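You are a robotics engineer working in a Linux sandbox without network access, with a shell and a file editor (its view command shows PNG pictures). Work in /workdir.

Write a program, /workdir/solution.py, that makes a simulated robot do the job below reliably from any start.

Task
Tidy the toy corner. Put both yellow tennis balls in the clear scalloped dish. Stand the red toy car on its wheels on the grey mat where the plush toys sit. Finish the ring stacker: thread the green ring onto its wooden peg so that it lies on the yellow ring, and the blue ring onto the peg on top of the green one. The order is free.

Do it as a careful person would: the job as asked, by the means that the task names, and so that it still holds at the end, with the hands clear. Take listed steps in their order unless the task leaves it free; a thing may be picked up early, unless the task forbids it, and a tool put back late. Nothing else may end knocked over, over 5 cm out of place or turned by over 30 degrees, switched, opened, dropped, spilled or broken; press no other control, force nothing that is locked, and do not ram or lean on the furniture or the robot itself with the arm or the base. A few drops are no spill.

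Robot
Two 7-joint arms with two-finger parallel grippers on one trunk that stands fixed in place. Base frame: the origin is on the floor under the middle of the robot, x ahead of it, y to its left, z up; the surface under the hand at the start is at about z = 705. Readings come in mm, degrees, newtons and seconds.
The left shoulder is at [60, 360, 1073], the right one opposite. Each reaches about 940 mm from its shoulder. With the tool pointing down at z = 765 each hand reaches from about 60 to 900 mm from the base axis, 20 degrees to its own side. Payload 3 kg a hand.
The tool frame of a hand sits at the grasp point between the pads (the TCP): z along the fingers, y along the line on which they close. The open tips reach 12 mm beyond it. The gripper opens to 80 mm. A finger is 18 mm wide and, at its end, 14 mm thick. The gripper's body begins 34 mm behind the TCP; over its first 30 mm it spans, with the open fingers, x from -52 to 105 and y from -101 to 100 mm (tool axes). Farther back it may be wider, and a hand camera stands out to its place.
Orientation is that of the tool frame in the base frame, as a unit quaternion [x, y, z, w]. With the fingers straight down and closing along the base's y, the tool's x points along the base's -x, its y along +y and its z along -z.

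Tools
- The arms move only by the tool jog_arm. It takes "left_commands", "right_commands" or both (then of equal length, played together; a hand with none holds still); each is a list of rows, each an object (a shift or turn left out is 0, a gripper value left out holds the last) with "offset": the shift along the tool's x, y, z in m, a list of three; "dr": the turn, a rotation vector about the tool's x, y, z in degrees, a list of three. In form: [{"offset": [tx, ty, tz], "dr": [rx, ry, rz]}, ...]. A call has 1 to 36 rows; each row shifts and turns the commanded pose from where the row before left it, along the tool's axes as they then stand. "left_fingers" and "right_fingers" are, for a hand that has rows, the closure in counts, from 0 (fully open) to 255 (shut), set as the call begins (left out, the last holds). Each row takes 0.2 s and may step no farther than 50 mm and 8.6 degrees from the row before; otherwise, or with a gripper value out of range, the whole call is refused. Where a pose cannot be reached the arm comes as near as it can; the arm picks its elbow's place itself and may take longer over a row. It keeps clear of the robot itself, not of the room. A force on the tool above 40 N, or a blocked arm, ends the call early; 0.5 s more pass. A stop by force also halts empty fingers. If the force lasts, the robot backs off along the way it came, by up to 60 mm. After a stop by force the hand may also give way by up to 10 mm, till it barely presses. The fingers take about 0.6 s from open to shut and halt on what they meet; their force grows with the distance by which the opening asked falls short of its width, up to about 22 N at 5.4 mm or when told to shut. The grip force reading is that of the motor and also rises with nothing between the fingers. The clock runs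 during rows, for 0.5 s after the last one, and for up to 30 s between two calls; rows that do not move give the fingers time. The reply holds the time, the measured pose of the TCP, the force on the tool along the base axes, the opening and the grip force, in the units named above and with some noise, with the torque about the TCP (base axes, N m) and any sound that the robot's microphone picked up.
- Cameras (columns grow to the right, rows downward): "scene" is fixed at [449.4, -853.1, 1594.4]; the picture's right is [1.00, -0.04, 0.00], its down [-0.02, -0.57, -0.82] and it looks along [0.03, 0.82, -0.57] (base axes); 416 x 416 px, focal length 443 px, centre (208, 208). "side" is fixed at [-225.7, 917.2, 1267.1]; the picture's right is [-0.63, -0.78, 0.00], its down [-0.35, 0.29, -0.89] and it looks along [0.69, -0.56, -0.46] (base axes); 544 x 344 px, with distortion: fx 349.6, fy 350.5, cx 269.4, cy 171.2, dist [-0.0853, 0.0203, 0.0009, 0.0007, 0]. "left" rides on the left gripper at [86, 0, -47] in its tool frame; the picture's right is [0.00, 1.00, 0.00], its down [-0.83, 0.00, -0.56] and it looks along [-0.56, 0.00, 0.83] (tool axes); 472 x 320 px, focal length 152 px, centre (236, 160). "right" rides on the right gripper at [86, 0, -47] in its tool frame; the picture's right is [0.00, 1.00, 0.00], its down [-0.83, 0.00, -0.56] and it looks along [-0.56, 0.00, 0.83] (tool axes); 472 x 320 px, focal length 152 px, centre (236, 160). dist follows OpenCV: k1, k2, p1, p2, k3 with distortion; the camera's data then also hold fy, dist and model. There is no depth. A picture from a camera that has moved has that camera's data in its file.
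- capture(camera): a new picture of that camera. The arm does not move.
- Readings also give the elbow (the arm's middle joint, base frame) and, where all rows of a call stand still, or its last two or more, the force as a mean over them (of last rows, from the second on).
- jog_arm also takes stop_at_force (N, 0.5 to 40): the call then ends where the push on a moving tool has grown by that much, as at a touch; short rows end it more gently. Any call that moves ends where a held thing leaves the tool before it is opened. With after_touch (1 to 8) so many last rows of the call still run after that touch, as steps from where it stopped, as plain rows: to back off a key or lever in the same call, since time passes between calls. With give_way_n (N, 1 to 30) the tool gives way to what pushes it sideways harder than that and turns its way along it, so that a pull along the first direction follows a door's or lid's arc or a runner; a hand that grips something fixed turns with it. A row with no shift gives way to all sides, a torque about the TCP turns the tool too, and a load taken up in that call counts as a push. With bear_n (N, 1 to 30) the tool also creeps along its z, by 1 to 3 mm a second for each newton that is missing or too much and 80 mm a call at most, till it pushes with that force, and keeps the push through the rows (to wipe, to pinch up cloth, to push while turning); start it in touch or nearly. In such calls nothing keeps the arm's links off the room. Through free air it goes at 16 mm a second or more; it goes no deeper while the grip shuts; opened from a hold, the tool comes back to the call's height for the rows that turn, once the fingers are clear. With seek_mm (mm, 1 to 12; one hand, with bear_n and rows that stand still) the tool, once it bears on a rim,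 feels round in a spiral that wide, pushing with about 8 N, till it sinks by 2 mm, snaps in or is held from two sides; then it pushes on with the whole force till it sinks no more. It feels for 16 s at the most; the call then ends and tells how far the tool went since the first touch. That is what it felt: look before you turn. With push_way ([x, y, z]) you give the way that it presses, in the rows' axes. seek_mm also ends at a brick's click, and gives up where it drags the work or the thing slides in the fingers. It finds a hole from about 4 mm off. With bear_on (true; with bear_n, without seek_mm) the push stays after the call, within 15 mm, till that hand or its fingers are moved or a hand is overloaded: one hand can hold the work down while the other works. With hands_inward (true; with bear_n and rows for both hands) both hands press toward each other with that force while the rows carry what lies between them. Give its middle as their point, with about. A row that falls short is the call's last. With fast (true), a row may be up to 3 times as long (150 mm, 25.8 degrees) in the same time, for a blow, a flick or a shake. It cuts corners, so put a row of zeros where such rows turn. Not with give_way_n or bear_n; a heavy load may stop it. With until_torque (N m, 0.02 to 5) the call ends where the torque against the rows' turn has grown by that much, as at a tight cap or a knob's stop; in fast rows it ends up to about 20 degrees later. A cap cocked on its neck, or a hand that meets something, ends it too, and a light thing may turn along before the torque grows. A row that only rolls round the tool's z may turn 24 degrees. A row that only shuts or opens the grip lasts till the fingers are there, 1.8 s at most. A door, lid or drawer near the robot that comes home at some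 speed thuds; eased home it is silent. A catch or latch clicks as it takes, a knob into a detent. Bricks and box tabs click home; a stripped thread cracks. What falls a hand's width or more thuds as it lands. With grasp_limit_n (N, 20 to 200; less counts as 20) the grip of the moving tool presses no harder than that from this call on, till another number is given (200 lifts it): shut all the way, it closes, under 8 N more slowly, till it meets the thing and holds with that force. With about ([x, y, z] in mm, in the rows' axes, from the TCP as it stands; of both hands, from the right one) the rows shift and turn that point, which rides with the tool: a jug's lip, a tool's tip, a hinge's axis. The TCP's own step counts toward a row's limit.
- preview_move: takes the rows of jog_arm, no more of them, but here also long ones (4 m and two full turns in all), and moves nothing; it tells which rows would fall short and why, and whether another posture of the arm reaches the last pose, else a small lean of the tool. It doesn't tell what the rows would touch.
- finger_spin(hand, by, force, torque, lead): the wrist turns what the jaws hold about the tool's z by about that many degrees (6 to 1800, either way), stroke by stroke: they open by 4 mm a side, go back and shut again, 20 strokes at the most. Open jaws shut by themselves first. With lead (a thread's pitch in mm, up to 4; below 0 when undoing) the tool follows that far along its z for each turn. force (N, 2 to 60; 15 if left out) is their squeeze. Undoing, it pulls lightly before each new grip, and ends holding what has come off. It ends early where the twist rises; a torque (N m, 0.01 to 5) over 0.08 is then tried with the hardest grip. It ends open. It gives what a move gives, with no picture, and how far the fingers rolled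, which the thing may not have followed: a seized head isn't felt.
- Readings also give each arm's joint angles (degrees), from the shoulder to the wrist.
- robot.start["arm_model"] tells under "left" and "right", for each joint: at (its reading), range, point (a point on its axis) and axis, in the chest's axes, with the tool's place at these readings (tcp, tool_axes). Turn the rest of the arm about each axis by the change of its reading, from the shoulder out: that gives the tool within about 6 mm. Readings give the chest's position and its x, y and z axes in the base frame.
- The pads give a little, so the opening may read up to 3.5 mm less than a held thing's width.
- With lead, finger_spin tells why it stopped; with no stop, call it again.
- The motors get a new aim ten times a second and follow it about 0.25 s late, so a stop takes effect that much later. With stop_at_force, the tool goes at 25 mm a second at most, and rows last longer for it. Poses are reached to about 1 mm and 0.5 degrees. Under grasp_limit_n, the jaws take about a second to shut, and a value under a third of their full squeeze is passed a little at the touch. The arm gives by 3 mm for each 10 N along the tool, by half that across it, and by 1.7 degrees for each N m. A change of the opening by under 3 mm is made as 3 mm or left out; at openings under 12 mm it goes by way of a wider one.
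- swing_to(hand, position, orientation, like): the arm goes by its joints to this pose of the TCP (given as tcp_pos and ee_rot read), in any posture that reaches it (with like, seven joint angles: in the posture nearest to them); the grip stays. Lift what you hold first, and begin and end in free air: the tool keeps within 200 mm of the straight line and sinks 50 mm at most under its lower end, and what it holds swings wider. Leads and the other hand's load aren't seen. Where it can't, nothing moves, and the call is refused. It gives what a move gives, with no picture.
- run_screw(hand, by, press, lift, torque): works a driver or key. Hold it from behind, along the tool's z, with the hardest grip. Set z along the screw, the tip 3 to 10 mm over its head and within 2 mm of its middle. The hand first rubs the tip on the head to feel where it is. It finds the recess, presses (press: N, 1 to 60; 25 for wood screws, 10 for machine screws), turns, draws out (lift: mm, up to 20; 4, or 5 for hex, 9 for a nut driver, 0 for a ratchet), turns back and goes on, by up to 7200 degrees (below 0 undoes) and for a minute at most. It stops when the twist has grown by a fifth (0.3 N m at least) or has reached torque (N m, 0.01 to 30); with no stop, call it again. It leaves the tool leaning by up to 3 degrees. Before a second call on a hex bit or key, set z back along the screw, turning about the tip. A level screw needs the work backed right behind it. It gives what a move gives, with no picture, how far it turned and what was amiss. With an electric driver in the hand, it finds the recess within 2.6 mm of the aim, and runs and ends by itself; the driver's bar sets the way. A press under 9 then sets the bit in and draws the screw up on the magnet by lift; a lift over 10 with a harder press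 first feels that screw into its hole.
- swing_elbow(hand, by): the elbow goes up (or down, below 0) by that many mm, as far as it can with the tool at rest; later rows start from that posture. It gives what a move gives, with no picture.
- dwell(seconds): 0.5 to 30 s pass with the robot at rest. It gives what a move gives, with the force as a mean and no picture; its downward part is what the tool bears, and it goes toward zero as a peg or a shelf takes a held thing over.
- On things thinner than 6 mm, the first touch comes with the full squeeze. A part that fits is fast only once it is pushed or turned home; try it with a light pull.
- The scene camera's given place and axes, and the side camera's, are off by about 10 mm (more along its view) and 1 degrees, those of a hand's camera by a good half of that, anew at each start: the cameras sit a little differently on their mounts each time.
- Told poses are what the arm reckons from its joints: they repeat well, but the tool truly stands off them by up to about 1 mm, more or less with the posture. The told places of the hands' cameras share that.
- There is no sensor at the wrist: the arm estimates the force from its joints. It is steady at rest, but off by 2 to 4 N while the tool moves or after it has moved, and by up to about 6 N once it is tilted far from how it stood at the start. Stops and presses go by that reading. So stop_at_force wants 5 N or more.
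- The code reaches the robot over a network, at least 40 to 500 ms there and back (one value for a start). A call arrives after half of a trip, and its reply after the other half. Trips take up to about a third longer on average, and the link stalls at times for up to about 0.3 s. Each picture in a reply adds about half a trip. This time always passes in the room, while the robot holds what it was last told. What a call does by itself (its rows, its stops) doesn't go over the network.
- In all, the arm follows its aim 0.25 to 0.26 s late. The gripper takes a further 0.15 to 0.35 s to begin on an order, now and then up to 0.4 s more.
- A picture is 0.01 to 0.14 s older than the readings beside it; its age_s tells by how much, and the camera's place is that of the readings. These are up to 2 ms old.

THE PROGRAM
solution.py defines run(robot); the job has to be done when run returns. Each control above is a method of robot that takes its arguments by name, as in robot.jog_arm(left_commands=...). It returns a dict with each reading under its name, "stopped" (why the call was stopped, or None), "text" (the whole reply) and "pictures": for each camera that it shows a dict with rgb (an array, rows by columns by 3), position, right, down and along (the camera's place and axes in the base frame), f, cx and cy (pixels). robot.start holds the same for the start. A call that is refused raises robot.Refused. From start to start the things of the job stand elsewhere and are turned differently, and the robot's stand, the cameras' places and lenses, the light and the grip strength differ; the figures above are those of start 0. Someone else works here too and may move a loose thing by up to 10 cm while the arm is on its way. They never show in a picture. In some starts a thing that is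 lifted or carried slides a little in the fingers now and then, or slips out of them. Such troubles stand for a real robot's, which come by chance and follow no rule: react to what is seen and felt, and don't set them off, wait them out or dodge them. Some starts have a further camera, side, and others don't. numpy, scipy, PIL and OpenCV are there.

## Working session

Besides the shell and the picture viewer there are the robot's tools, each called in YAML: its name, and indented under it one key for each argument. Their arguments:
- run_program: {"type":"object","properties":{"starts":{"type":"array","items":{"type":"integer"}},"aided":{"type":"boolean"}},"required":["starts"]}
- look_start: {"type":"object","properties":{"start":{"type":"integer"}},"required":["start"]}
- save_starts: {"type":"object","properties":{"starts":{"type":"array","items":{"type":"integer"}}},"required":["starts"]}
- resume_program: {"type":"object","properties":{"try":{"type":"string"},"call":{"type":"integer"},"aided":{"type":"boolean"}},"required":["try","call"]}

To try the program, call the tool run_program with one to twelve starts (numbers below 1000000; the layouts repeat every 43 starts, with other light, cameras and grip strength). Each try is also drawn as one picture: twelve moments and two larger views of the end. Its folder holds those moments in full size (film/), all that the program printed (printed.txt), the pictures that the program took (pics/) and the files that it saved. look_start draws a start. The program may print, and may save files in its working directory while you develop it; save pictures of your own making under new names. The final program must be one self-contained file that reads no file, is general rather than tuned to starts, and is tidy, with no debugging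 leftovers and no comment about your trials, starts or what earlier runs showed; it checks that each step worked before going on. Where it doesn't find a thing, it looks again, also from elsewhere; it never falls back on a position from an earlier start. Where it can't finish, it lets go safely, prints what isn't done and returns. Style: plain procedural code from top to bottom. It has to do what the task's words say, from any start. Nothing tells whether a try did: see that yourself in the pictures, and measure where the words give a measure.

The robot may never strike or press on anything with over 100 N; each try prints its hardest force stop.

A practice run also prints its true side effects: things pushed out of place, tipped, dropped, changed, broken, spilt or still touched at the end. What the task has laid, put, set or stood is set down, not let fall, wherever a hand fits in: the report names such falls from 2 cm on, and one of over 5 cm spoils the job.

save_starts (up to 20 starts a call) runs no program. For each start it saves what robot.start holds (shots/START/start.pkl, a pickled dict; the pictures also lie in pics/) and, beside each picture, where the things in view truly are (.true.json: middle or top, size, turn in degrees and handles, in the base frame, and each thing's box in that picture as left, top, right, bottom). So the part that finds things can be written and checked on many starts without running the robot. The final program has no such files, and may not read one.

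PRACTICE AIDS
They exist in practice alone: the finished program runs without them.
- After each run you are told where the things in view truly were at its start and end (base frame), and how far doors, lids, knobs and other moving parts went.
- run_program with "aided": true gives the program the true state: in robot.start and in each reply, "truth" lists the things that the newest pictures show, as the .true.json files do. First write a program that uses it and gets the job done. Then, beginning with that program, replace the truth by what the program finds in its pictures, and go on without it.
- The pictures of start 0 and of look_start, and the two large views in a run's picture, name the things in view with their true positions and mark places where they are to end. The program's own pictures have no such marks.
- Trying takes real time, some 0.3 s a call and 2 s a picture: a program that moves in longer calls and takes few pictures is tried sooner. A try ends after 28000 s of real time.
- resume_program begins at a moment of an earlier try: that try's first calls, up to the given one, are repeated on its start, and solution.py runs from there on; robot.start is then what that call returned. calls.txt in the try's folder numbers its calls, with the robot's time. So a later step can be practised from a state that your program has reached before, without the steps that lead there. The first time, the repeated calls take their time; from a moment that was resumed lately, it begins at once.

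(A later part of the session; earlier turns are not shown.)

```bash
cd /workdir; cat dev/parts/40_plan.py dev/parts/50_move.py
```

```text
# ---------------------------------------------------------------- planning

def make_grip(use, heading, lean, offset, width, give=7.0, opening=80.0):
    """A way to hold a thing, in the thing's own level axes. It serves to place it, to shift it or to drag it."""
    return {"use": use, "rot": hand_rotation(float(heading), float(lean)), "offset": np.array(offset, float),
            "widths": (width - give, width + 4), "opening": opening}


def grips_for(kind):
    if kind == "ball":
        return [make_grip("place", heading, lean, -4 * hand_rotation(heading, lean)[:, 2], 2 * BALL_RADIUS, give=38.0)
                for heading in range(0, 360, 15) for lean in (0, 15, 30, 45)]
    if kind in RING_SEAT:
        return [make_grip("place" if lean == RING_LEAN else "shift", heading, lean,
                          turn_z(heading) @ (-lean / 22, 0, 7.3), 2 * RING_RADIUS[kind])
                for lean, step in ((RING_LEAN, 10), (20, 20), (0, 20)) for heading in range(0, 360, step)]
    grips = [make_grip("place", heading, lean, turn_z(heading) @ (-3, 0, 7 + lean / 6), CAR_WIDTH)
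             for heading in (0, 180) for lean in (0, 12, 24, 35, 43, 49)]
    low = CAR_WHEEL + 3.5 - CAR_MIDDLE
    for end in (-1, 1):
        for lean in (30, 38, 46):
            grips.append(make_grip("drag", 90 + 90 * end, lean, (end * (CAR_AXLE + 4), 0, low), CAR_TRACK))
            grips += [make_grip("drag", -90 * side, lean, (end * CAR_AXLE, side * 35, low), 2 * CAR_WHEEL, opening=55.0)
                      for side in (-1, 1)]
    return grips


def grip_pose(thing, grip):
    return thing["pos"] + thing["rot"] @ grip["offset"], thing["rot"] @ grip["rot"]


def grasp_options(world, side, thing, grips, floors, haste):
    """Each grip and posture in which this arm can come down on the thing. Haste is the cost of a degree of travel."""
    arm = world["arms"][side]
    pos, rot = map(np.array, zip(*(grip_pose(thing, grip) for grip in grips)))
    hands = np.array([hand_spheres(grip["opening"]) for grip in grips])
    way = pos[:, None] - np.linspace(0, ENTRY, 4)[:, None] * rot[:, None, :, 2]
    tight = tightness(floors, place_spheres(hands[:, None], way, rot[:, None])).max(1)
    rise = np.maximum(HOVER, lift_needed(floors, place_spheres(hands, way[:, -1], rot), 40))
    usable = np.flatnonzero(np.isfinite(tight) & (rise < 400) & (np.linalg.norm(pos - arm["points"][0], axis=1) < 950))
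    if not len(usable):
        return []
    index, angles = find_postures(arm, pos[usable], rot[usable])
    if not len(index):
        return []
    index = usable[index]
    way = np.hstack([way[index, ::3], way[index, -1:] + rise[index, None, None] * [[0.3], [0.65], [1.0]] * UP])
    postures, followed = trace(arm, angles, way, np.repeat(rot[index, None], way.shape[1], 1))
    costs = tight[index] + strain(arm, floors, postures).max(1) + haste * np.abs(postures[:, -1] - joints(world, side)).max(1)
    load = place_spheres(load_spheres(thing["kind"]), thing["pos"], thing["rot"])
    return [{"grip": grips[i], "angles": posture[0], "hover": posture[-1], "cost": cost, "pos": pos[i], "rot": rot[i],
             "spheres": np.vstack([place_spheres(hands[i], pos[i], rot[i]), load])}
            for i, posture, cost, good in zip(index, postures, costs, followed) if good and np.isfinite(cost)]


def make_target(use, floors, places, costs, above=18.0, back=0.0):
    """Places for a thing's middle. The carry ends so far above and behind the place; floors are for the hand there."""
    return {"use": use, "floors": floors, "places": places, "costs": costs, "above": above, "back": back}


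def final_target(world, thing, floors):
    """Where the thing is to end."""
    kind = thing["kind"]
    if kind == "car":
        offsets = grid(np.arange(95, 160, 10), np.arange(105, 330, 15), [TABLE + CAR_MIDDLE]).reshape(-1, 3)
        costs = np.clip(140 - offsets[:, 0], 0, None) / 25 + np.clip(150 - offsets[:, 1], 0, None) / 25
        return make_target("place", floors, world["corner"] * (1, 1, 0) + offsets, costs)
    if kind == "ball":
        radii, angles, gaps = grid((20, 36, 48, 58, 66), np.radians(np.arange(0, 360, 15)), (1, 6, 11)).reshape(-1, 3).T
        offsets = np.column_stack([radii * np.cos(angles), radii * np.sin(angles), gaps])
        places = world["things"]["dish"]["pos"] * (1, 1, 0) + (TABLE + DISH_FLOOR + BALL_RADIUS) * UP + offsets
        costs = np.abs(radii - 38) / 12 + gaps / 3
        for other in real_things(world):
            if other is not thing and other["kind"] != "dish":
                room = apart(places, other["pos"]) - BALL_RADIUS - BULK[other["kind"]][-1][0]
                costs = costs + np.clip(13 - room, 0, None) / 2 + 100 * (room < 2)
        return make_target("place", floors, places, costs, 40.0)
    stacker = world["things"]["stacker"]
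    seat = stacker["pos"] * (1, 1, 0) + RING_SEAT[kind] * UP
    floors = floor_maps(world, thing, stacker, world["things"].get("green"))
    return make_target("place", floors, seat[None], np.zeros(1), PEG_TOP + 24 - seat[2], 80.0)


def spare_target(world, thing, floors, use, wish):
    """Free places on the table where the thing can be put down and taken anew, the nearer to the wish the better."""
    places = grid(np.arange(330, 930, 15), np.arange(-700, 800, 15), [TABLE + MIDDLE_HEIGHT[thing["kind"]]]).reshape(-1, 3)
    places = places[on_table(world, places, 110)]
    if "dish" in world["things"]:
        places = places[apart(places, world["things"]["dish"]["pos"]) > DISH_RIM]
    tight = [lift_needed(floors, np.column_stack([places, np.full(len(places), radius)])[:, None], 0) > 0
             for radius in (55, 80, 120)]
    costs = 100 * tight[0] + 3 * tight[1] + 1.5 * tight[2]
    if use == "drag":
        return make_target(use, floors, places, costs + np.clip(apart(places, wish) - 90, 0, None) / 15)
    return make_target(use, floors, places, costs + apart(places, wish) / 30)


def stretch_to_lift(arm, places, axes):
    """How far from the shoulder the wrist has to go to take a car that stands so by its body."""
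    toward = places - arm["points"][0]
    outward = axes * np.sign(np.sum(axes * toward, 1, keepdims=True))
    return np.linalg.norm(toward - 150 * outward + 160 * UP, axis=1)


def draw(world, costs, count):
    odds = np.exp(-(costs - costs.min()) / 2.5) + 0.02 * (costs < costs.min() + 20)
    return world["dice"].choice(len(costs), count, p=odds / odds.sum())


def plan_carry(world, side, thing, options, target, floors):
    """The cheapest of many paths on which the hand, from one of the options, brings the thing over a place."""
    arm, dice, middle, count, steps = world["arms"][side], world["dice"], thing["pos"], 4000, 33
    start_costs = np.array([option["cost"] for option in options])
    start, goal = draw(world, start_costs, count), draw(world, target["costs"], count)
    turn = np.round(dice.uniform(-1, 1, count) * dice.choice((0, 45, 110, 200), count, p=(0.1, 0.25, 0.35, 0.3)))
    bow = dice.choice((0, -0.15, 0.15, -0.35, 0.35), count, p=(0.5, 0.125, 0.125, 0.125, 0.125))
    pos, rot, angles, spheres = (np.array([option[key] for option in options]) for key in ("pos", "rot", "angles", "spheres"))
    again = (dice.random(count) < 0.02) & ("aim" in thing)
    if again.any():
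        place, heading = thing["aim"]
        goal[again] = np.linalg.norm(target["places"] - dice.normal(place, 5, (again.sum(), 1, 3)), axis=2).argmin(1)
        turn[again] = wrap(dice.normal(heading, 4, again.sum()) - heading_of(rot[start[again], :, 0]))
    spheres = spheres - (*middle, 0)
    ends = place_spheres(spheres[start], target["places"][goal], turn_z(turn))
    costs = start_costs[start] + target["costs"][goal] + np.abs(turn) / 70 + 2 * np.abs(bow)
    costs += tightness(target["floors"], ends[:, :-len(load_spheres(thing["kind"]))])
    costs += apart(target["places"][goal], middle) / 250
    dragged = target["use"] == "drag"
    if dragged:
        costs += np.clip(stretch_to_lift(arm, target["places"][goal], turn_z(turn) @ thing["rot"][:, 0]) - 660, 0, None) / 9
    wrists = target["places"][goal] + (turn_z(turn) @ (pos - WRIST * rot[:, :, 2] - middle)[start, :, None])[..., 0]
    stretch = np.clip(np.linalg.norm(wrists - arm["points"][0], axis=1) - 740, 0, None) / 6
    kept = np.argsort(costs + stretch + dice.uniform(0, 6, count) - 20 * again)[:500]
    kept = kept[costs[kept] < 90]
    if not len(kept):
        return None
    start, places, turn, bow, costs = start[kept], target["places"][goal[kept]], turn[kept], bow[kept], costs[kept]
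    pos, rot, angles = pos[start], rot[start], angles[start]

    share = np.linspace(0, 1, steps)
    turns = turn_z(turn[:, None] * share)
    ahead = turn_z(heading_of(rot[:, :, 0]) + turn)[:, :, 0]
    chord = (places - target["back"] * ahead - middle) * (1, 1, 0)
    path = middle + share[:, None] * chord[:, None] + np.sin(np.pi * share)[:, None] * (bow[:, None] * np.cross(UP, chord))[:, None]
    bodies = place_spheres(spheres[start, None], path, turns)
    if dragged:
        costs += tightness(floors, bodies[:, 2:]).max(1)
    else:
        lowest, sag = TABLE + MIDDLE_HEIGHT[thing["kind"]] + 18, 20 if thing["kind"] == "car" else 8
        lift = np.maximum(lift_needed(floors, bodies - (0, 0, sag, 0), 14), lowest - middle[2])
        lift[:, 0] = np.maximum(lift[:, 0], 0)
        lift[:, -1] = np.maximum(lift[:, -1], places[:, 2] + target["above"] - middle[2])
        stride = np.maximum(np.linalg.norm(chord, axis=1), 40) / (steps - 1)
        spread = np.maximum(np.abs(np.subtract.outer(np.arange(steps), np.arange(steps))) - 1, 0)
        lift = (lift[:, None] - 1.5 * stride[:, None, None] * spread).max(2)
        path = path + np.minimum(lift, 400)[..., None] * UP
        costs += np.where(lift.max(1) < 350, (path[..., 2] - lowest).mean(1) * (stride * steps + 100) / 7000, np.inf)
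    costs += np.where(on_table(world, path[:, 4:], 40).all(1), 0, 10)

    rots = turns @ rot[:, None]
    path = path + (turns @ (pos - middle)[:, None, :, None])[..., 0]
    over = path[:, -1] + target["back"] * ahead
    down = places + (turns[:, -1] @ (pos - middle)[..., None])[..., 0]
    last = np.stack([over, (over + down) / 2, down, down - ENTRY * rots[:, -1, :, 2]], 1)
    postures, followed = trace(arm, angles, np.hstack([path[:, ::2], last]), np.hstack([rots[:, ::2], rots[:, [-1] * 4]]))
    costs = np.where(followed, costs + strain(arm, floors, postures).max(1), np.inf)
    best = costs.argmin()
    if not np.isfinite(costs[best]):
        return None
    return {"side": side, "option": options[start[best]], "cost": costs[best], "place": places[best],
            "path": list(zip(path[best], rots[best]))}


def choose_plan(thing, plans):
    """The cheapest plan. Later plans for the thing try its end again."""
    plan = min(filter(None, plans), key=lambda plan: plan["cost"], default=None)
    if plan is not None:
        thing["aim"] = plan["place"], heading_of(plan["path"][-1][1][:, 0])
    return plan


def plan_pick(world, thing, haste):
    """How to take the thing: straight to where it belongs if an arm can do that, else to a handier place."""
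    floors = floor_maps(world, thing)
    final = final_target(world, thing, floors)
    options = {side: grasp_options(world, side, thing, grips_for(thing["kind"]), floors, haste) for side in HANDS}
    shoulder = min((arm["points"][0] for arm in world["arms"].values()), key=lambda point: apart(point, final["places"][0]))
    plans = []
    for use, serving, extra in (("place", ("place",), 0), ("shift", ("place", "shift"), 12 + 8 * thing["shifts"]),
                                ("drag", ("drag",), 15 + 30 * thing["shifts"])):
        for side in 3 * HANDS:
            usable = [option for option in options[side] if option["grip"]["use"] in serving]
            if not usable or any(plan["cost"] < extra + min(option["cost"] for option in usable) + 3 for plan in plans):
                continue
            wish = thing["pos"] + world["dice"].normal(0, 10 + 25 * thing["shifts"], 3)
            if use == "shift":
                wish = shoulder + (wish - shoulder) * 560 / apart(wish, shoulder)
            target = final if use == "place" else spare_target(world, thing, floors, use, wish)
            plan = plan_carry(world, side, thing, usable, target, floors)
            if plan is not None:
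                plans.append(dict(plan, cost=plan["cost"] + extra, use=use, wish=wish))
    return choose_plan(thing, plans)


def in_dish(world, ball):
    return "dish" in world["things"] and apart(ball["pos"], world["things"]["dish"]["pos"]) < DISH_RIM - 25


# ---------------------------------------------------------------- moving

def send(world, tool, **arguments):
    """Make a call and keep its readings. Returns why it ended early, or None."""
    robot, load = world["robot"], world["load"]
    try:
        world["reading"] = getattr(robot, tool)(**arguments)
    except robot.Refused as refusal:
        return str(refusal) or "refused"
    stopped = world["reading"]["stopped"]
    if stopped and "left the tool" in stopped:
        world["reading"] = robot.dwell(seconds=0.8)
    if load is not None:
        pos, rot = hand_pose(world, load["side"])
        load["thing"].update(pos=pos + rot @ load["pos"], rot=rot @ load["rot"])
    return stopped


def set_fingers(world, side, opening):
    if abs(world["reading"][side + "_width"] - opening) > 2:
        send(world, "jog_arm", **{side + "_commands": [{}], side + "_fingers": round(255 * (1 - opening / 80))})


def glide(world, side, poses, stride=16.0, **options):
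    """Move the tool evenly along straight pieces through the poses. Tells whether it got to the end."""
    positions, rots = map(np.array, zip(hand_pose(world, side), *poses))
    turns = np.degrees(Rotation.from_matrix(rots[:-1].swapaxes(1, 2) @ rots[1:]).magnitude())
    times = np.r_[0, np.cumsum(np.maximum(np.linalg.norm(np.diff(positions, axis=0), axis=1) / stride, turns / 5) + 1e-4)]
    ticks = np.linspace(0, times[-1], int(times[-1]) + 2)[1:]
    positions = np.column_stack([np.interp(ticks, times, axis) for axis in positions.T])
    points = list(zip(positions, Slerp(times, Rotation.from_matrix(rots))(ticks).as_matrix()))
    while points:
        part, points = [hand_pose(world, side)] + points[:36], points[36:]
        rows = [{"offset": ((end - start) @ before / 1000).tolist(),
                 "dr": Rotation.from_matrix(before.T @ after).as_rotvec(degrees=True).tolist()}
                for (start, before), (end, after) in zip(part, part[1:])]
        stopped = send(world, "jog_arm", **{side + "_commands": rows}, **options)
        pos, rot = hand_pose(world, side)
        if stopped or np.linalg.norm(pos - part[-1][0]) > 6 or angle_between(rot, part[-1][1]) > 3:
            return False
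    return True


def back_away(world, side, rise=HOVER):
    """Draw the fingers back along themselves, then lift the hand."""
    pos, rot = hand_pose(world, side)
    back = pos - ENTRY * rot[:, 2]
    return glide(world, side, [(back, rot), (back + rise * UP, rot)])


def plan_route(world, side, goal):
    """Postures that lead the empty hand to the goal, clear of the room and of the other arm."""
    arm, dice, start, count = world["arms"][side], world["dice"], joints(world, side), 240
    ends = np.array([start, goal])
    pos, rot, _, _ = forward(arm, ends)
    raised = solve_joints(arm, np.column_stack([pos[:, :2], np.maximum(pos[:, 2], TABLE + 290)]), rot, ends, 12)[0]
    inner = np.where(dice.random((count, 1, 1)) < 0.5, ends, raised)
    middle = inner.mean(1) + dice.normal(0, 1, (count, 7)) * dice.choice((0, 10, 25, 45), (count, 1))
    middle = np.clip(middle, arm["range"][0] + 15, arm["range"][1] - 15)
    routes = np.stack([np.tile(start, (count, 1)), inner[:, 0], middle, inner[:, 1], np.tile(goal, (count, 1))], 1)
    moves = np.diff(routes, axis=1)
    postures = routes[:, :-1, None] + np.linspace(0.1, 1, 10)[:, None] * moves[:, :, None]
    spheres, floors = body_spheres(arm, postures), floor_maps(world)
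    height = (spheres[..., 2] - spheres[..., 3]).min(-1) - TABLE
    gap = least_gap(spheres, body_spheres(world["arms"][OTHER[side]], joints(world, OTHER[side])))
    risk = sum(weight * ((lift_needed(floors, spheres, margin) > 0) | (height < margin + 15) | (gap < margin))
               for margin, weight in ((6, 400), (25, 8), (50, 2)))
    lengths = np.linalg.norm(moves, axis=2)
    costs = ((1 + risk.mean(2)) * lengths).sum(1)
    best = costs.argmin()
    if (risk[best] * (lengths[best] > 1)[:, None] >= 400).sum() > 2:
        return None
    straight = np.allclose(routes[best, 2], inner[best].mean(0))
    return [posture for index, posture in enumerate(routes[best]) if not (straight and index == 2)]


def travel(world, side, goal):
    """Swing the arm to a posture, in legs that are short enough to stay on the planned way."""
    route = plan_route(world, side, goal)
    if route is None:
        return False
    for start, end in zip(route, route[1:]):
        legs = int(np.ceil(np.abs(end - start).max() / 65 - 0.01))
        for leg in range(legs):
            angles = start + (end - start) * (leg + 1) / legs
            pos, rot, _, _ = forward(world["arms"][side], angles)
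            stopped = send(world, "swing_to", hand=side, position=pos.tolist(),
                           orientation=Rotation.from_matrix(rot).as_quat().tolist(), like=angles.tolist())
            if stopped or np.abs(joints(world, side) - angles).max() > 50:
                return False
    return True


def choose_rest_postures(world):
    """Each arm waits high up in front of its own shoulder, away from the wall."""
    wall = hand_pose(world, "left")[0][1] + 210 if world["corner"] is None else world["corner"][1] + LEFT_WALL
    for side, y in (("left", min(480.0, wall - 210)), ("right", -500.0)):
        arm = world["arms"][side]
        _, angles = find_postures(arm, np.array([[360.0, y, TABLE + 390]]), hand_rotation(180.0, 0.0)[None])
        arm["rest"] = angles[np.abs(angles[:, [2, 4, 6]]).sum(1).argmin()]
        world["arms"][OTHER[side]]["neighbour"] = body_spheres(arm, arm["rest"])


def park(world, side):
    arm = world["arms"][side]
    if np.linalg.norm(hand_pose(world, side)[0] - forward(arm, arm["rest"])[0]) < 40:
        return True
    return travel(world, side, arm["rest"]) or travel(world, side, arm["rest"])


# ---------------------------------------------------------------- looking

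def see_ring(world, view):
    """Measure where the held ring sits in the fingers."""
    load = world["load"]
    ring, (pos, rot) = load["thing"], hand_pose(world, load["side"])
    fits = [fit_outline(world, view, ring["kind"], ring["pos"] + rot @ slide, ring["rot"], (8.0, 8.0, 8.0))
            for slide in grid((0, -8, 8), [0], (0, -8, 8)).reshape(-1, 3)]
    fit = max(filter(None, fits), key=lambda fit: fit["quality"], default=None)
    if fit is not None and fit["quality"] > 0.5:
        load["pos"], ring["pos"] = (fit["pos"] - pos) @ rot, fit["pos"]


def look(world, camera):
    view = make_view(world, camera, world["robot"].capture(camera=camera)["pictures"][camera])
    if world["load"] is not None:
        thing = world["load"]["thing"]
        if camera == world["load"]["side"] and thing["kind"] in RING_SEAT:
            see_ring(world, view)
        held = silhouette(world, view, sum(SHAPES[thing["kind"]], []), thing["pos"], thing["rot"])
        view["hidden"] |= ndimage.binary_dilation(held, iterations=6)
    study(world, view)
    return view


def look_at(world, spot, sides=HANDS, heading=None, distance=330.0):
    """Bring a hand's camera over a spot of the table and take a picture."""
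    headings, leans, slants = grid(np.arange(0, 360, 30), (34, 12), (0, 1)).reshape(-1, 3).T
    rot, floors, choices = hand_rotation(headings, leans), floor_maps(world), []
    wish = world["dice"].uniform(0, 360) if heading is None else heading
    for side in sides:
        arm = world["arms"][side]
        inward = (arm["points"][0] - spot) * (1, 1, 0) / apart(arm["points"][0], spot)
        pos = np.r_[spot[:2], TABLE + distance] + 150 * slants[:, None] * inward - rot @ (86, 0, -47)
        index, angles = find_postures(arm, pos, rot)
        costs = strain(arm, floors, angles) + 3 * slants[index] + np.abs(wrap(headings[index] - wish)) / 25
        costs += np.abs(angles - joints(world, side)).max(1) / 100
        costs += np.where(lift_needed(floors, body_spheres(arm, angles), 35) > 0, np.inf, 0)
        choices += [(cost, side, posture) for cost, posture in zip(costs, angles) if np.isfinite(cost)]
    for _, side, posture in sorted(choices, key=lambda choice: choice[0])[:2]:
        if park(world, OTHER[side]) and travel(world, side, posture):
            return look(world, side)
    return None


def survey(world):
    """Look over the table with both hands, from several headings, which also calibrates their cameras."""
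    pictures = world["robot"].start["pictures"]
    for camera in sorted(pictures, key=lambda camera: camera not in HANDS):
        study(world, make_view(world, camera, pictures[camera]))
    for side, stops in (("right", ((500, -500, 270), (650, -380, 180), (480, -260, 90))),
                        ("left", ((500, -250, 270), (660, -30, 180), (480, 150, 90)))):
        for x, y, heading in stops:
            choose_rest_postures(world)
            y += 200 if world["corner"] is None else world["corner"][1]
            look_at(world, np.array([x, min(y, 120) if side == "right" else max(y, -120), TABLE]), [side], heading)
    choose_rest_postures(world)


def search(world, kind, count=1):
    """Look over the whole table, nearest to the last mishap first, till enough things of the kind are known."""
    spots = grid((330, 560, 790), np.arange(-750, 900, 240), [TABLE]).reshape(-1, 3)
    spots = spots[on_table(world, spots)]
    spots = spots[np.argsort(apart(spots, world["mishap"]))]
    for spot in [world["mishap"], *spots[:14]]:
        if sum(track["kind"] == kind for track in world["tracks"]) >= count:
            return True
        look_at(world, spot)
        look(world, "scene")
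    return False


def forget(world, thing):
    world["tracks"] = [track for track in world["tracks"] if track is not thing]
    world["mishap"] = thing["pos"]
    rank_tracks(world)


def check_on(world, thing):
    """Look at the thing from near by, twice if need be. If it isn't there, forget it."""
    for distance in (270.0, 340.0):
        if not thing["checked"]:
            look_at(world, thing["pos"], distance=distance)
    if not thing["checked"]:
        forget(world, thing)
```

```bash
cd /workdir; cat dev/parts/60_jobs.py; cat dev/debug.py
```

```text
# ---------------------------------------------------------------- handling

def approach(world, thing):
    """Bring a hand over the thing, planning anew after each look till the plan fits where the hand is."""
    looked = None
    for haste in (0.01, 0.08, 0.08, 0.08):
        plan = plan_pick(world, thing, haste)
        if plan is None:
            look_at(world, thing["pos"])
            return None
        side, hover = plan["side"], plan["option"]["hover"]
        pos, rot, _, _ = forward(world["arms"][side], hover)
        if looked == side and np.abs(joints(world, side) - hover).max() < 35 and apart(pos, hand_pose(world, side)[0]) < 40:
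            return plan if glide(world, side, [(pos, rot)]) else None
        set_fingers(world, side, 80)
        if not (park(world, OTHER[side]) and travel(world, side, hover)):
            continue
        if look(world, side) is not thing["view"]:
            thing["checked"] = False
            return None
        looked = side
    return None


def grasp(world, thing, plan):
    """Come down to the thing, look once more, and close the fingers on it. Tells whether it is held."""
    side, option = plan["side"], plan["option"]
    grip = option["grip"]
    set_fingers(world, side, grip["opening"])
    arrived = glide(world, side, [(option["pos"] - ENTRY * option["rot"][:, 2], option["rot"])], 5.0, stop_at_force=8)
    seen = arrived and look(world, side) is thing["view"]
    pos, rot = grip_pose(thing, grip)
    if not seen or np.linalg.norm(pos - option["pos"]) > 12 or angle_between(rot, option["rot"]) > 12:
        glide(world, side, [forward(world["arms"][side], option["hover"])[:2]])
        return False
    glide(world, side, [(pos - 0.8 * ENTRY * rot[:, 2], rot), (pos, rot)], 5.0, stop_at_force=6)
    if np.linalg.norm(hand_pose(world, side)[0] - pos) < 4:
        set_fingers(world, side, 0)
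        if grip["widths"][0] < world["reading"][side + "_width"] < grip["widths"][1]:
            tcp, tool = hand_pose(world, side)
            world["load"] = {"side": side, "thing": thing, "grip": grip,
                             "pos": (thing["pos"] - tcp) @ tool * (1, 0, 1), "rot": rot.T @ thing["rot"]}
            return True
    set_fingers(world, side, grip["opening"])
    back_away(world, side)
    thing["checked"] = False
    return False


def holding(world):
    load = world["load"]
    return world["reading"][load["side"] + "_width"] > load["grip"]["widths"][0] - 6


def carry(world, use, wish):
    """Bring the held thing over its target and look at both. Returns the place to lower it to, or None."""
    load = world["load"]
    side, thing, place, paused = load["side"], load["thing"], None, False
    for _ in range(7):
        floors = floor_maps(world, thing)
        target = final_target(world, thing, floors) if use == "place" else spare_target(world, thing, floors, use, wish)
        if place is not None:
            nearest = target["places"][(target["costs"] + np.linalg.norm(target["places"] - place, axis=1) / 2).argmin()]
            if apart(nearest, place) < 20:
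                return nearest
        pos, rot = hand_pose(world, side)
        spheres = np.vstack([place_spheres(hand_spheres(load["grip"]["opening"]), pos, rot),
                             place_spheres(load_spheres(thing["kind"]), thing["pos"], thing["rot"])])
        option = {"angles": joints(world, side), "cost": 0.0, "pos": pos, "rot": rot, "spheres": spheres}
        plan, place = choose_plan(thing, [plan_carry(world, side, thing, [option], target, floors) for _ in range(2)]), None
        if plan is None:
            return None
        far = [pose for pose in plan["path"] if apart(pose[0], plan["path"][-1][0]) > 170]
        pause = use == "place" and len(far) > 8 and not paused
        arrived = glide(world, side, far if pause else plan["path"], 8.0 if use == "drag" else 16.0)
        if not holding(world):
            return None
        if use == "drag":
            return thing["pos"]
        paused = paused or pause
        look(world, "scene" if pause else side)
        if arrived and not pause:
            place = plan["place"]
    return None


def lower(world, place):
    """Centre the held thing over the place and lower it till it bears there. If it doesn't, lift it again."""
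    side, thing = world["load"]["side"], world["load"]["thing"]
    is_ring, is_soft = thing["kind"] in RING_SEAT, thing["kind"] == "ball"
    for second in (False, True)[:1 + is_ring]:
        if second and holding(world):
            look(world, side)
        pos, rot = hand_pose(world, side)
        if apart(place, thing["pos"]) > 1.0 and holding(world):
            glide(world, side, [(pos + (place - thing["pos"]) * (1, 1, 0), rot)], 12.0)
    pos, rot = hand_pose(world, side)
    bottom = pos + place - (0 if is_soft else 14) * UP - thing["pos"]
    for allowance in (5, 18 if is_ring else 24):
        if not holding(world) or (glide(world, side, [(bottom, rot)], 4.0, stop_at_force=5.5) and not is_soft):
            break
        if holding(world) and thing["pos"][2] < place[2] + allowance:
            return True
    if holding(world):
        glide(world, side, [(pos, rot)], 10.0)
    return False


def let_go(world, rest=None):
    """Open the fingers, take the hand away and look at what has become of the thing."""
    load = world["load"]
    side, thing, dropped = load["side"], load["thing"], not holding(world)
    world["load"] = None
    rest = float(rest_height(world, thing["kind"], thing["pos"])) if rest is None else rest
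    anchor_anew(world, thing, np.r_[thing["pos"][:2], rest], rest)
    thing.update(rot=turn_z(heading_of(thing["rot"][:, 0]) if thing["kind"] == "car" else 0.0), checked=False, close=None)
    set_fingers(world, side, load["grip"]["opening"])
    back_away(world, side)
    if dropped:
        send(world, "dwell", seconds=2.0)
    look(world, side)


def move_thing(world, thing):
    """One go at taking the thing and putting it where it belongs, or on the way there. Failing that, it is put aside."""
    plan = approach(world, thing)
    if plan is None or not grasp(world, thing, plan):
        return
    thing["shifts"] = 0 if plan["use"] == "place" else thing["shifts"] + 1
    for use, wish in [(plan["use"], plan["wish"])] * 3 + [("shift", None)] * 3 * (plan["use"] != "drag"):
        place = carry(world, use, thing["pos"] if wish is None else wish)
        if place is not None and (use == "drag" or lower(world, place)):
            return let_go(world, RING_SEAT.get(thing["kind"]) if use == "place" else None)
        if not holding(world):
            return let_go(world)
    pos, rot = hand_pose(world, plan["side"])
    glide(world, plan["side"], [(np.r_[pos[:2], TABLE + 10], rot)], 4.0, stop_at_force=5.5)
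    let_go(world)


# ---------------------------------------------------------------- the job

def in_place(world, thing):
    kind = thing["kind"]
    if kind == "ball":
        return in_dish(world, thing)
    if kind == "car":
        return world["corner"] is not None and (thing["pos"] - world["corner"])[:2].min() > 80
    stacker = world["things"].get("stacker")
    return stacker is not None and apart(thing["pos"], stacker["pos"]) < 15 and abs(thing["pos"][2] - RING_SEAT[kind]) < 8


def things_of(world, kind):
    return world["balls"] if kind == "ball" else [world["things"][kind]] if kind in world["things"] else []


def is_done(world, kind):
    """Whether the things of a kind have been seen where they belong. A seated blue ring hides the green one."""
    if kind == "green" and any(in_place(world, ring) for ring in things_of(world, "blue")):
        return True
    things = things_of(world, kind)
    return len(things) == 1 + (kind == "ball") and all(thing["checked"] and in_place(world, thing) for thing in things)


def work_on(world, kind):
    """Take the next step of one part of the job: find what is missing, check what is unsure, or move a thing."""
    home = {"car": "mat", "ball": "dish"}.get(kind, "stacker")
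    if not search(world, home):
        return
    things = [thing for thing in things_of(world, kind) if not (thing["checked"] and in_place(world, thing))]
    if not things:
        search(world, kind, 1 + (kind == "ball"))
    elif not things[0]["checked"]:
        check_on(world, things[0])
    elif home != "mat" and not world["things"][home]["checked"]:
        check_on(world, world["things"][home])
    else:
        move_thing(world, things[world["dice"].integers(len(things))])


def make_world(robot):
    start = robot.start
    return {"robot": robot, "reading": start, "arms": {side: make_arm(start, side) for side in HANDS}, "load": None,
            "mounts": {camera: np.zeros(6) for camera in start["pictures"]}, "wood": {}, "anchors": [], "sightings": [],
            "tracks": [], "things": {}, "balls": [], "corner": None, "mishap": np.array([560.0, 0.0, TABLE]),
            "views": [], "free votes": np.zeros(VOXELS.shape[:-1], int), "full votes": np.zeros(VOXELS.shape[:-1], int),
            "dice": np.random.default_rng(0)}


def run(robot):
    world = make_world(robot)
    survey(world)
    steps, reviews = dict.fromkeys(JOBS, 0), 0
    while True:
        waiting = [kind for kind in JOBS if not is_done(world, kind) and steps[kind] < 16
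                   and (kind != "blue" or is_done(world, "green"))]
        if waiting:
            kind = min(waiting, key=lambda kind: steps[kind] // 4)
            steps[kind] += 1
            work_on(world, kind)
        elif reviews < 1:
            reviews += 1
            for thing in real_things(world):
                thing["checked"] = False
        else:
            break
    for side in HANDS:
        park(world, side)
    for kind, complaint in JOBS.items():
        if not is_done(world, kind):
            print("Not done:", complaint)


# ================================================================ DEBUG (practice only)
import time as _time, pickle as _pickle
np.set_printoptions(suppress=True, precision=1, linewidth=200)
_NM={'ball':'tennis ball','green':'green stacking ring','blue':'blue stacking ring','car':'toy car','stacker':'ring stacker','dish':'clear scalloped dish'}
_D={'n':0,'log':open('log.txt','w'),'pics':[],'calls':0,'last':{}}
def _p(*a, loud=False):
    print(*a, file=_D['log'], flush=True)
    if loud: print(*a)
_send0=send
_DROP=0
_rng=np.random.default_rng(int(_time.time()*1e3)%100000)
def _send(world, tool, **a):
    l=world['load']
    if _DROP and l is not None and tool=='jog_arm' and l['grip']['use']!='drag' and l['side']+'_fingers' not in a:
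        key=l['side']+'_commands'; rows=a.get(key,[]); k=l['thing']['kind']
        if len(rows)>4 and _D.setdefault('drops',{}).get(k,0)<1+(k=='ball') and _rng.random()<_DROP:
            _D['drops'][k]=_D['drops'].get(k,0)+1; n=int(_rng.integers(1,len(rows)-2))
            r=_send0(world,tool,**dict(a,**{key:rows[:n]}))
            if r: return r
            _p('t%.0f DROP'%world['reading']['t'],k,l['thing']['pos'].round(),loud=True)
            wd=min(80,(70 if k=='ball' else world['reading'][l['side']+'_width'])+7)
            _send0(world,tool,**{key:rows[n:n+3],l['side']+'_fingers':round(255*(1-wd/80))})
            _send0(world,tool,**{key:[{}],l['side']+'_fingers':255})
            return 'by as much as was asked'
    return _send0(world,tool,**a)
def send(world, tool, **a):
    r=_send(world, tool, **a); R=world['reading']; _D['calls']+=1
    side=a.get('hand') or ('left' if 'left_commands' in a else 'right')
    _p('  #%d t%.0f'%(_D['calls'],R['t']),tool,side[0],len(a.get(side+'_commands',[])) or '',a.get(side+'_fingers',''),'p',np.array(R[side+'_tcp_pos']),'q',np.round(R[side+'_joint angles']).astype(int).tolist(),
       ('dq %.0f'%np.abs(np.array(a['like'])-R[side+'_joint angles']).max()) if 'like' in a else '','F',R[side+'_force'],'w',R[side+'_width'],(r or '')[:150],R.get('heard') or '')
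    if r and 'by as much as was asked' not in r: _p('t%.0f STOP'%R['t'],tool,(world['load']['thing']['kind']+' z%.0f'%(world['load']['thing']['pos'][2]-705)) if world['load'] else '',r.split('): ')[-1][:50],loud=True)
    return r
def _truth(T,t):
    L=[u for u in T if u['name']==_NM.get(t['kind']) and 'centre' in u]
    return min(L,key=lambda u:np.linalg.norm(np.array(u['centre'])-t['pos']),default=None)
_note=note_fits
def note_fits(world,view,kind,fits):
    view.setdefault('fits',[]).extend((kind,f) for f in fits)
    return _note(world,view,kind,fits)
_see=see_ring
def see_ring(world,view):
    l=world['load']; p0,r0=l['pos'].copy(),l['rot'].copy(); _see(world,view)
    _p('    load',l['thing']['kind'],'was',p0,'now',l['pos'],'' if np.abs(p0-l['pos']).max()>0 else 'NOFIT')
class _Robot:
    def __init__(s,r): s.r=r
    def __getattr__(s,k): return getattr(s.r,k)
    def capture(s,camera):
        r=s.r.capture(camera=camera); _D['calls']+=1; _D['n']+=1; _D['truth']=r.get('truth',[]); _D['pic']=r['pictures'][camera]; return r
_look=look
def look(world,camera):
    v=_look(world,camera); T=_D['truth']; out=[]
    for t in world['tracks']:
        if t['view'] is v or is_held(world,t):
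            u=_truth(T,t); f=[f for k,f in v.get('fits',[]) if k==t['kind'] and apart(f['pos'],t['pos'])<50]
            real=any(t is x for x in real_things(world)) or t is world['things'].get('mat')
            s='%s%s'%(t['kind'][:2],'' if real else '?')+('H' if is_held(world,t) else '')+('(q%.2f d%.0f)'%(f[0]['quality'],f[0]['distance']) if f else '')
            if u is not None:
                s+=str((t['pos']-u['centre'])[:3 if is_held(world,t) else 2])
                if t['kind']=='car': s+='y%.0f'%(wrap(2*(heading_of(t['rot'][:,0])-u['yaw']))/2)
                if u.get('tilt',0)>2 and t['kind']!='ball': s+='tilt%d'%u['tilt']
            else: s+='@'+str(t['pos'].round())
            out.append(s)
    _p(' #%d look'%_D['calls'],_D['n'],camera,' '.join(out))
    for u in T:
        if 'centre' in u and u['name']!='tennis ball' and 'wheels' not in u['name']:
            o=_D['last'].get(u['name']); _D['last'][u['name']]=u['centre']
            if o is not None and np.linalg.norm(np.array(o)-u['centre'])>2.5: _p('      moved',u['name'],o,'->',u['centre'])
    _D['pics'].append((camera,_D['pic'],{k:x for k,x in world['reading'].items() if k not in('pictures','text','truth')},T,{k:x.copy() for k,x in world['mounts'].items()},world['corner'],
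        None if world['load'] is None else dict(world['load'],thing={k:world['load']['thing'][k] for k in('kind','pos','rot')})))
    return v
def _wrap(name,show,loud=False):
    f=globals()[name]
    def g(*a,**k):
        t=_time.process_time(); r=f(*a,**k); s=show(a,r)
        if s: _p('t%.0f'%a[0]['reading']['t'],name,s,'(%.1fs)'%(_time.process_time()-t),loud=loud and (loud is True or loud(r)))
        return r
    globals()[name]=g
_wrap('plan_pick',lambda a,r:'%s@%s '%(a[1]['kind'],a[1]['pos'].round())+('NONE' if r is None else '%s %s c%.1f head %.0f lean %.0f -> %s'%(r['side'],r['use'],r['cost'],heading_of(r['option']['rot'][:,0]),np.degrees(np.arccos(min(1,-r['option']['rot'][2,2]))),r['place'].round())),lambda r:r is None)
_wrap('plan_route',lambda a,r:'NONE' if r is None else '',True)
_wrap('approach',lambda a,r:a[1]['kind']+' FAILED' if r is None else '',True)
_wrap('grasp',lambda a,r:'%s %s %s %s'%(a[1]['kind'],a[2]['side'],a[2]['use'],r),lambda r:not r)
_wrap('carry',lambda a,r:'%s %s'%(a[1],r),lambda r:r is None)
_wrap('lower',lambda a,r:'%s z %.1f'%(r,a[0]['load']['thing']['pos'][2]-a[1][2]),lambda r:not r)
_wrap('glide',lambda a,r:'' if r else 'short by %s'%(hand_pose(a[0],a[1])[0]-a[2][-1][0]))
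_wrap('check_on',lambda a,r:'%s %s'%(a[1]['kind'],a[1]['checked']))
_wrap('forget',lambda a,r:'%s@%s'%(a[1]['kind'],a[1]['pos'].round()),True)
_wrap('survey',lambda a,r:' '.join('%s %s %s'%(c,m[:3],np.degrees(m[3:]).round(2)) for c,m in a[0]['mounts'].items())+' corner %s'%a[0]['corner'])
_make=make_world
def make_world(robot):
    _D['world']=_make(robot); return _D['world']
_run=run
def run(robot):
    try: _run(_Robot(robot))
    finally:
        w=_D['world']; _p('end t%.0f pics %d cpu %.0f'%(w['reading']['t'],_D['n'],_time.process_time()),loud=True)
        _p(' '.join('%s %s %s'%(c,m[:3],np.degrees(m[3:]).round(2)) for c,m in w['mounts'].items()))
        _pickle.dump(_D['pics'],open('pics.pkl','wb')); np.save('heights.npy',height_map(w,()).astype(np.int16))
```

```bash
cd /workdir; ls runs | tail -20; ls runs/010_start59; cat runs/010_start59/printed.txt; grep -n -i "blue\|DROP" runs/010_start59/log.txt | cut -c1-220 | head -60
```

```text
008_start8
008_start9
009_start43
009_start44
009_start45
009_start46
009_start47
009_start48
009_start49
009_start50
009_start51
009_start52
009_start53
009_start54
010_start55
010_start56
010_start57
010_start58
010_start59
010_start60
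calls.txt
film
film.png
heights.npy
log.txt
pics
pics.pkl
printed.txt
solution.py
t108 DROP car [806.  91. 780.]
t114 lower False z 70.8 (0.0s)
t122 lower False z 70.1 (0.0s)
t129 lower False z 69.2 (0.0s)
t209 STOP jog_arm green z28 the held thing left the tool; the commanded pose i
t209 carry place None (1.2s)
t239 DROP green [ 575. -237.  756.]
t242 carry place None (3.0s)
t311 DROP blue [ 647. -330.  872.]
t314 lower False z 70.0 (0.0s)
t383 DROP ball [685. 229. 756.]
t386 carry place None (0.9s)
t414 DROP ball [444. 122. 755.]
t417 carry place None (0.9s)
t427 approach ball FAILED (2.1s)
end t536 pics 61 cpu 110
63:t108 DROP car [806.  91. 780.]
164:t239 DROP green [ 575. -237.  756.]
173:      moved blue stacking ring [645.0, -207.0, 714.0] -> [667.0, -192.0, 714.0]
200:t284 plan_pick blue@[ 668. -192.  714.] right place c12.6 head 20 lean 44 -> [ 699. -357.  802.] (2.6s)
204:t291 plan_pick blue@[ 668. -192.  714.] right place c12.1 head 20 lean 44 -> [ 699. -358.  802.] (2.1s)
210:t304 grasp blue right place True (0.2s)
212:    load blue was [-3.2  0.   6.8] now [-3.3 -0.3  6.9] 
214:      moved blue stacking ring [667.0, -192.0, 714.0] -> [626.0, -319.0, 872.0]
216:t311 DROP blue [ 647. -330.  872.]
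224:      moved blue stacking ring [626.0, -319.0, 872.0] -> [605.0, -310.0, 714.0]
225:t321 plan_pick blue@[ 604. -309.  714.] right place c4.9 head -40 lean 44 -> [ 699. -357.  802.] (1.9s)
229:t328 plan_pick blue@[ 606. -310.  714.] right place c4.1 head -40 lean 44 -> [ 699. -357.  802.] (1.9s)
235:t340 grasp blue right place True (0.2s)
237:    load blue was [-3.7 -0.   6.7] now [-3.8 -0.7  6.6] 
239:      moved blue stacking ring [605.0, -310.0, 714.0] -> [638.0, -305.0, 872.0]
242:    load blue was [-3.8 -0.7  6.6] now [-3.2 -0.8  6.2] 
244:      moved blue stacking ring [638.0, -305.0, 872.0] -> [698.0, -357.0, 871.0]
251:      moved blue stacking ring [698.0, -357.0, 871.0] -> [697.0, -356.0, 802.0]
265:t383 DROP ball [685. 229. 756.]
283:t414 DROP ball [444. 122. 755.]
353:t530 check_on blue True (2.2s)
```

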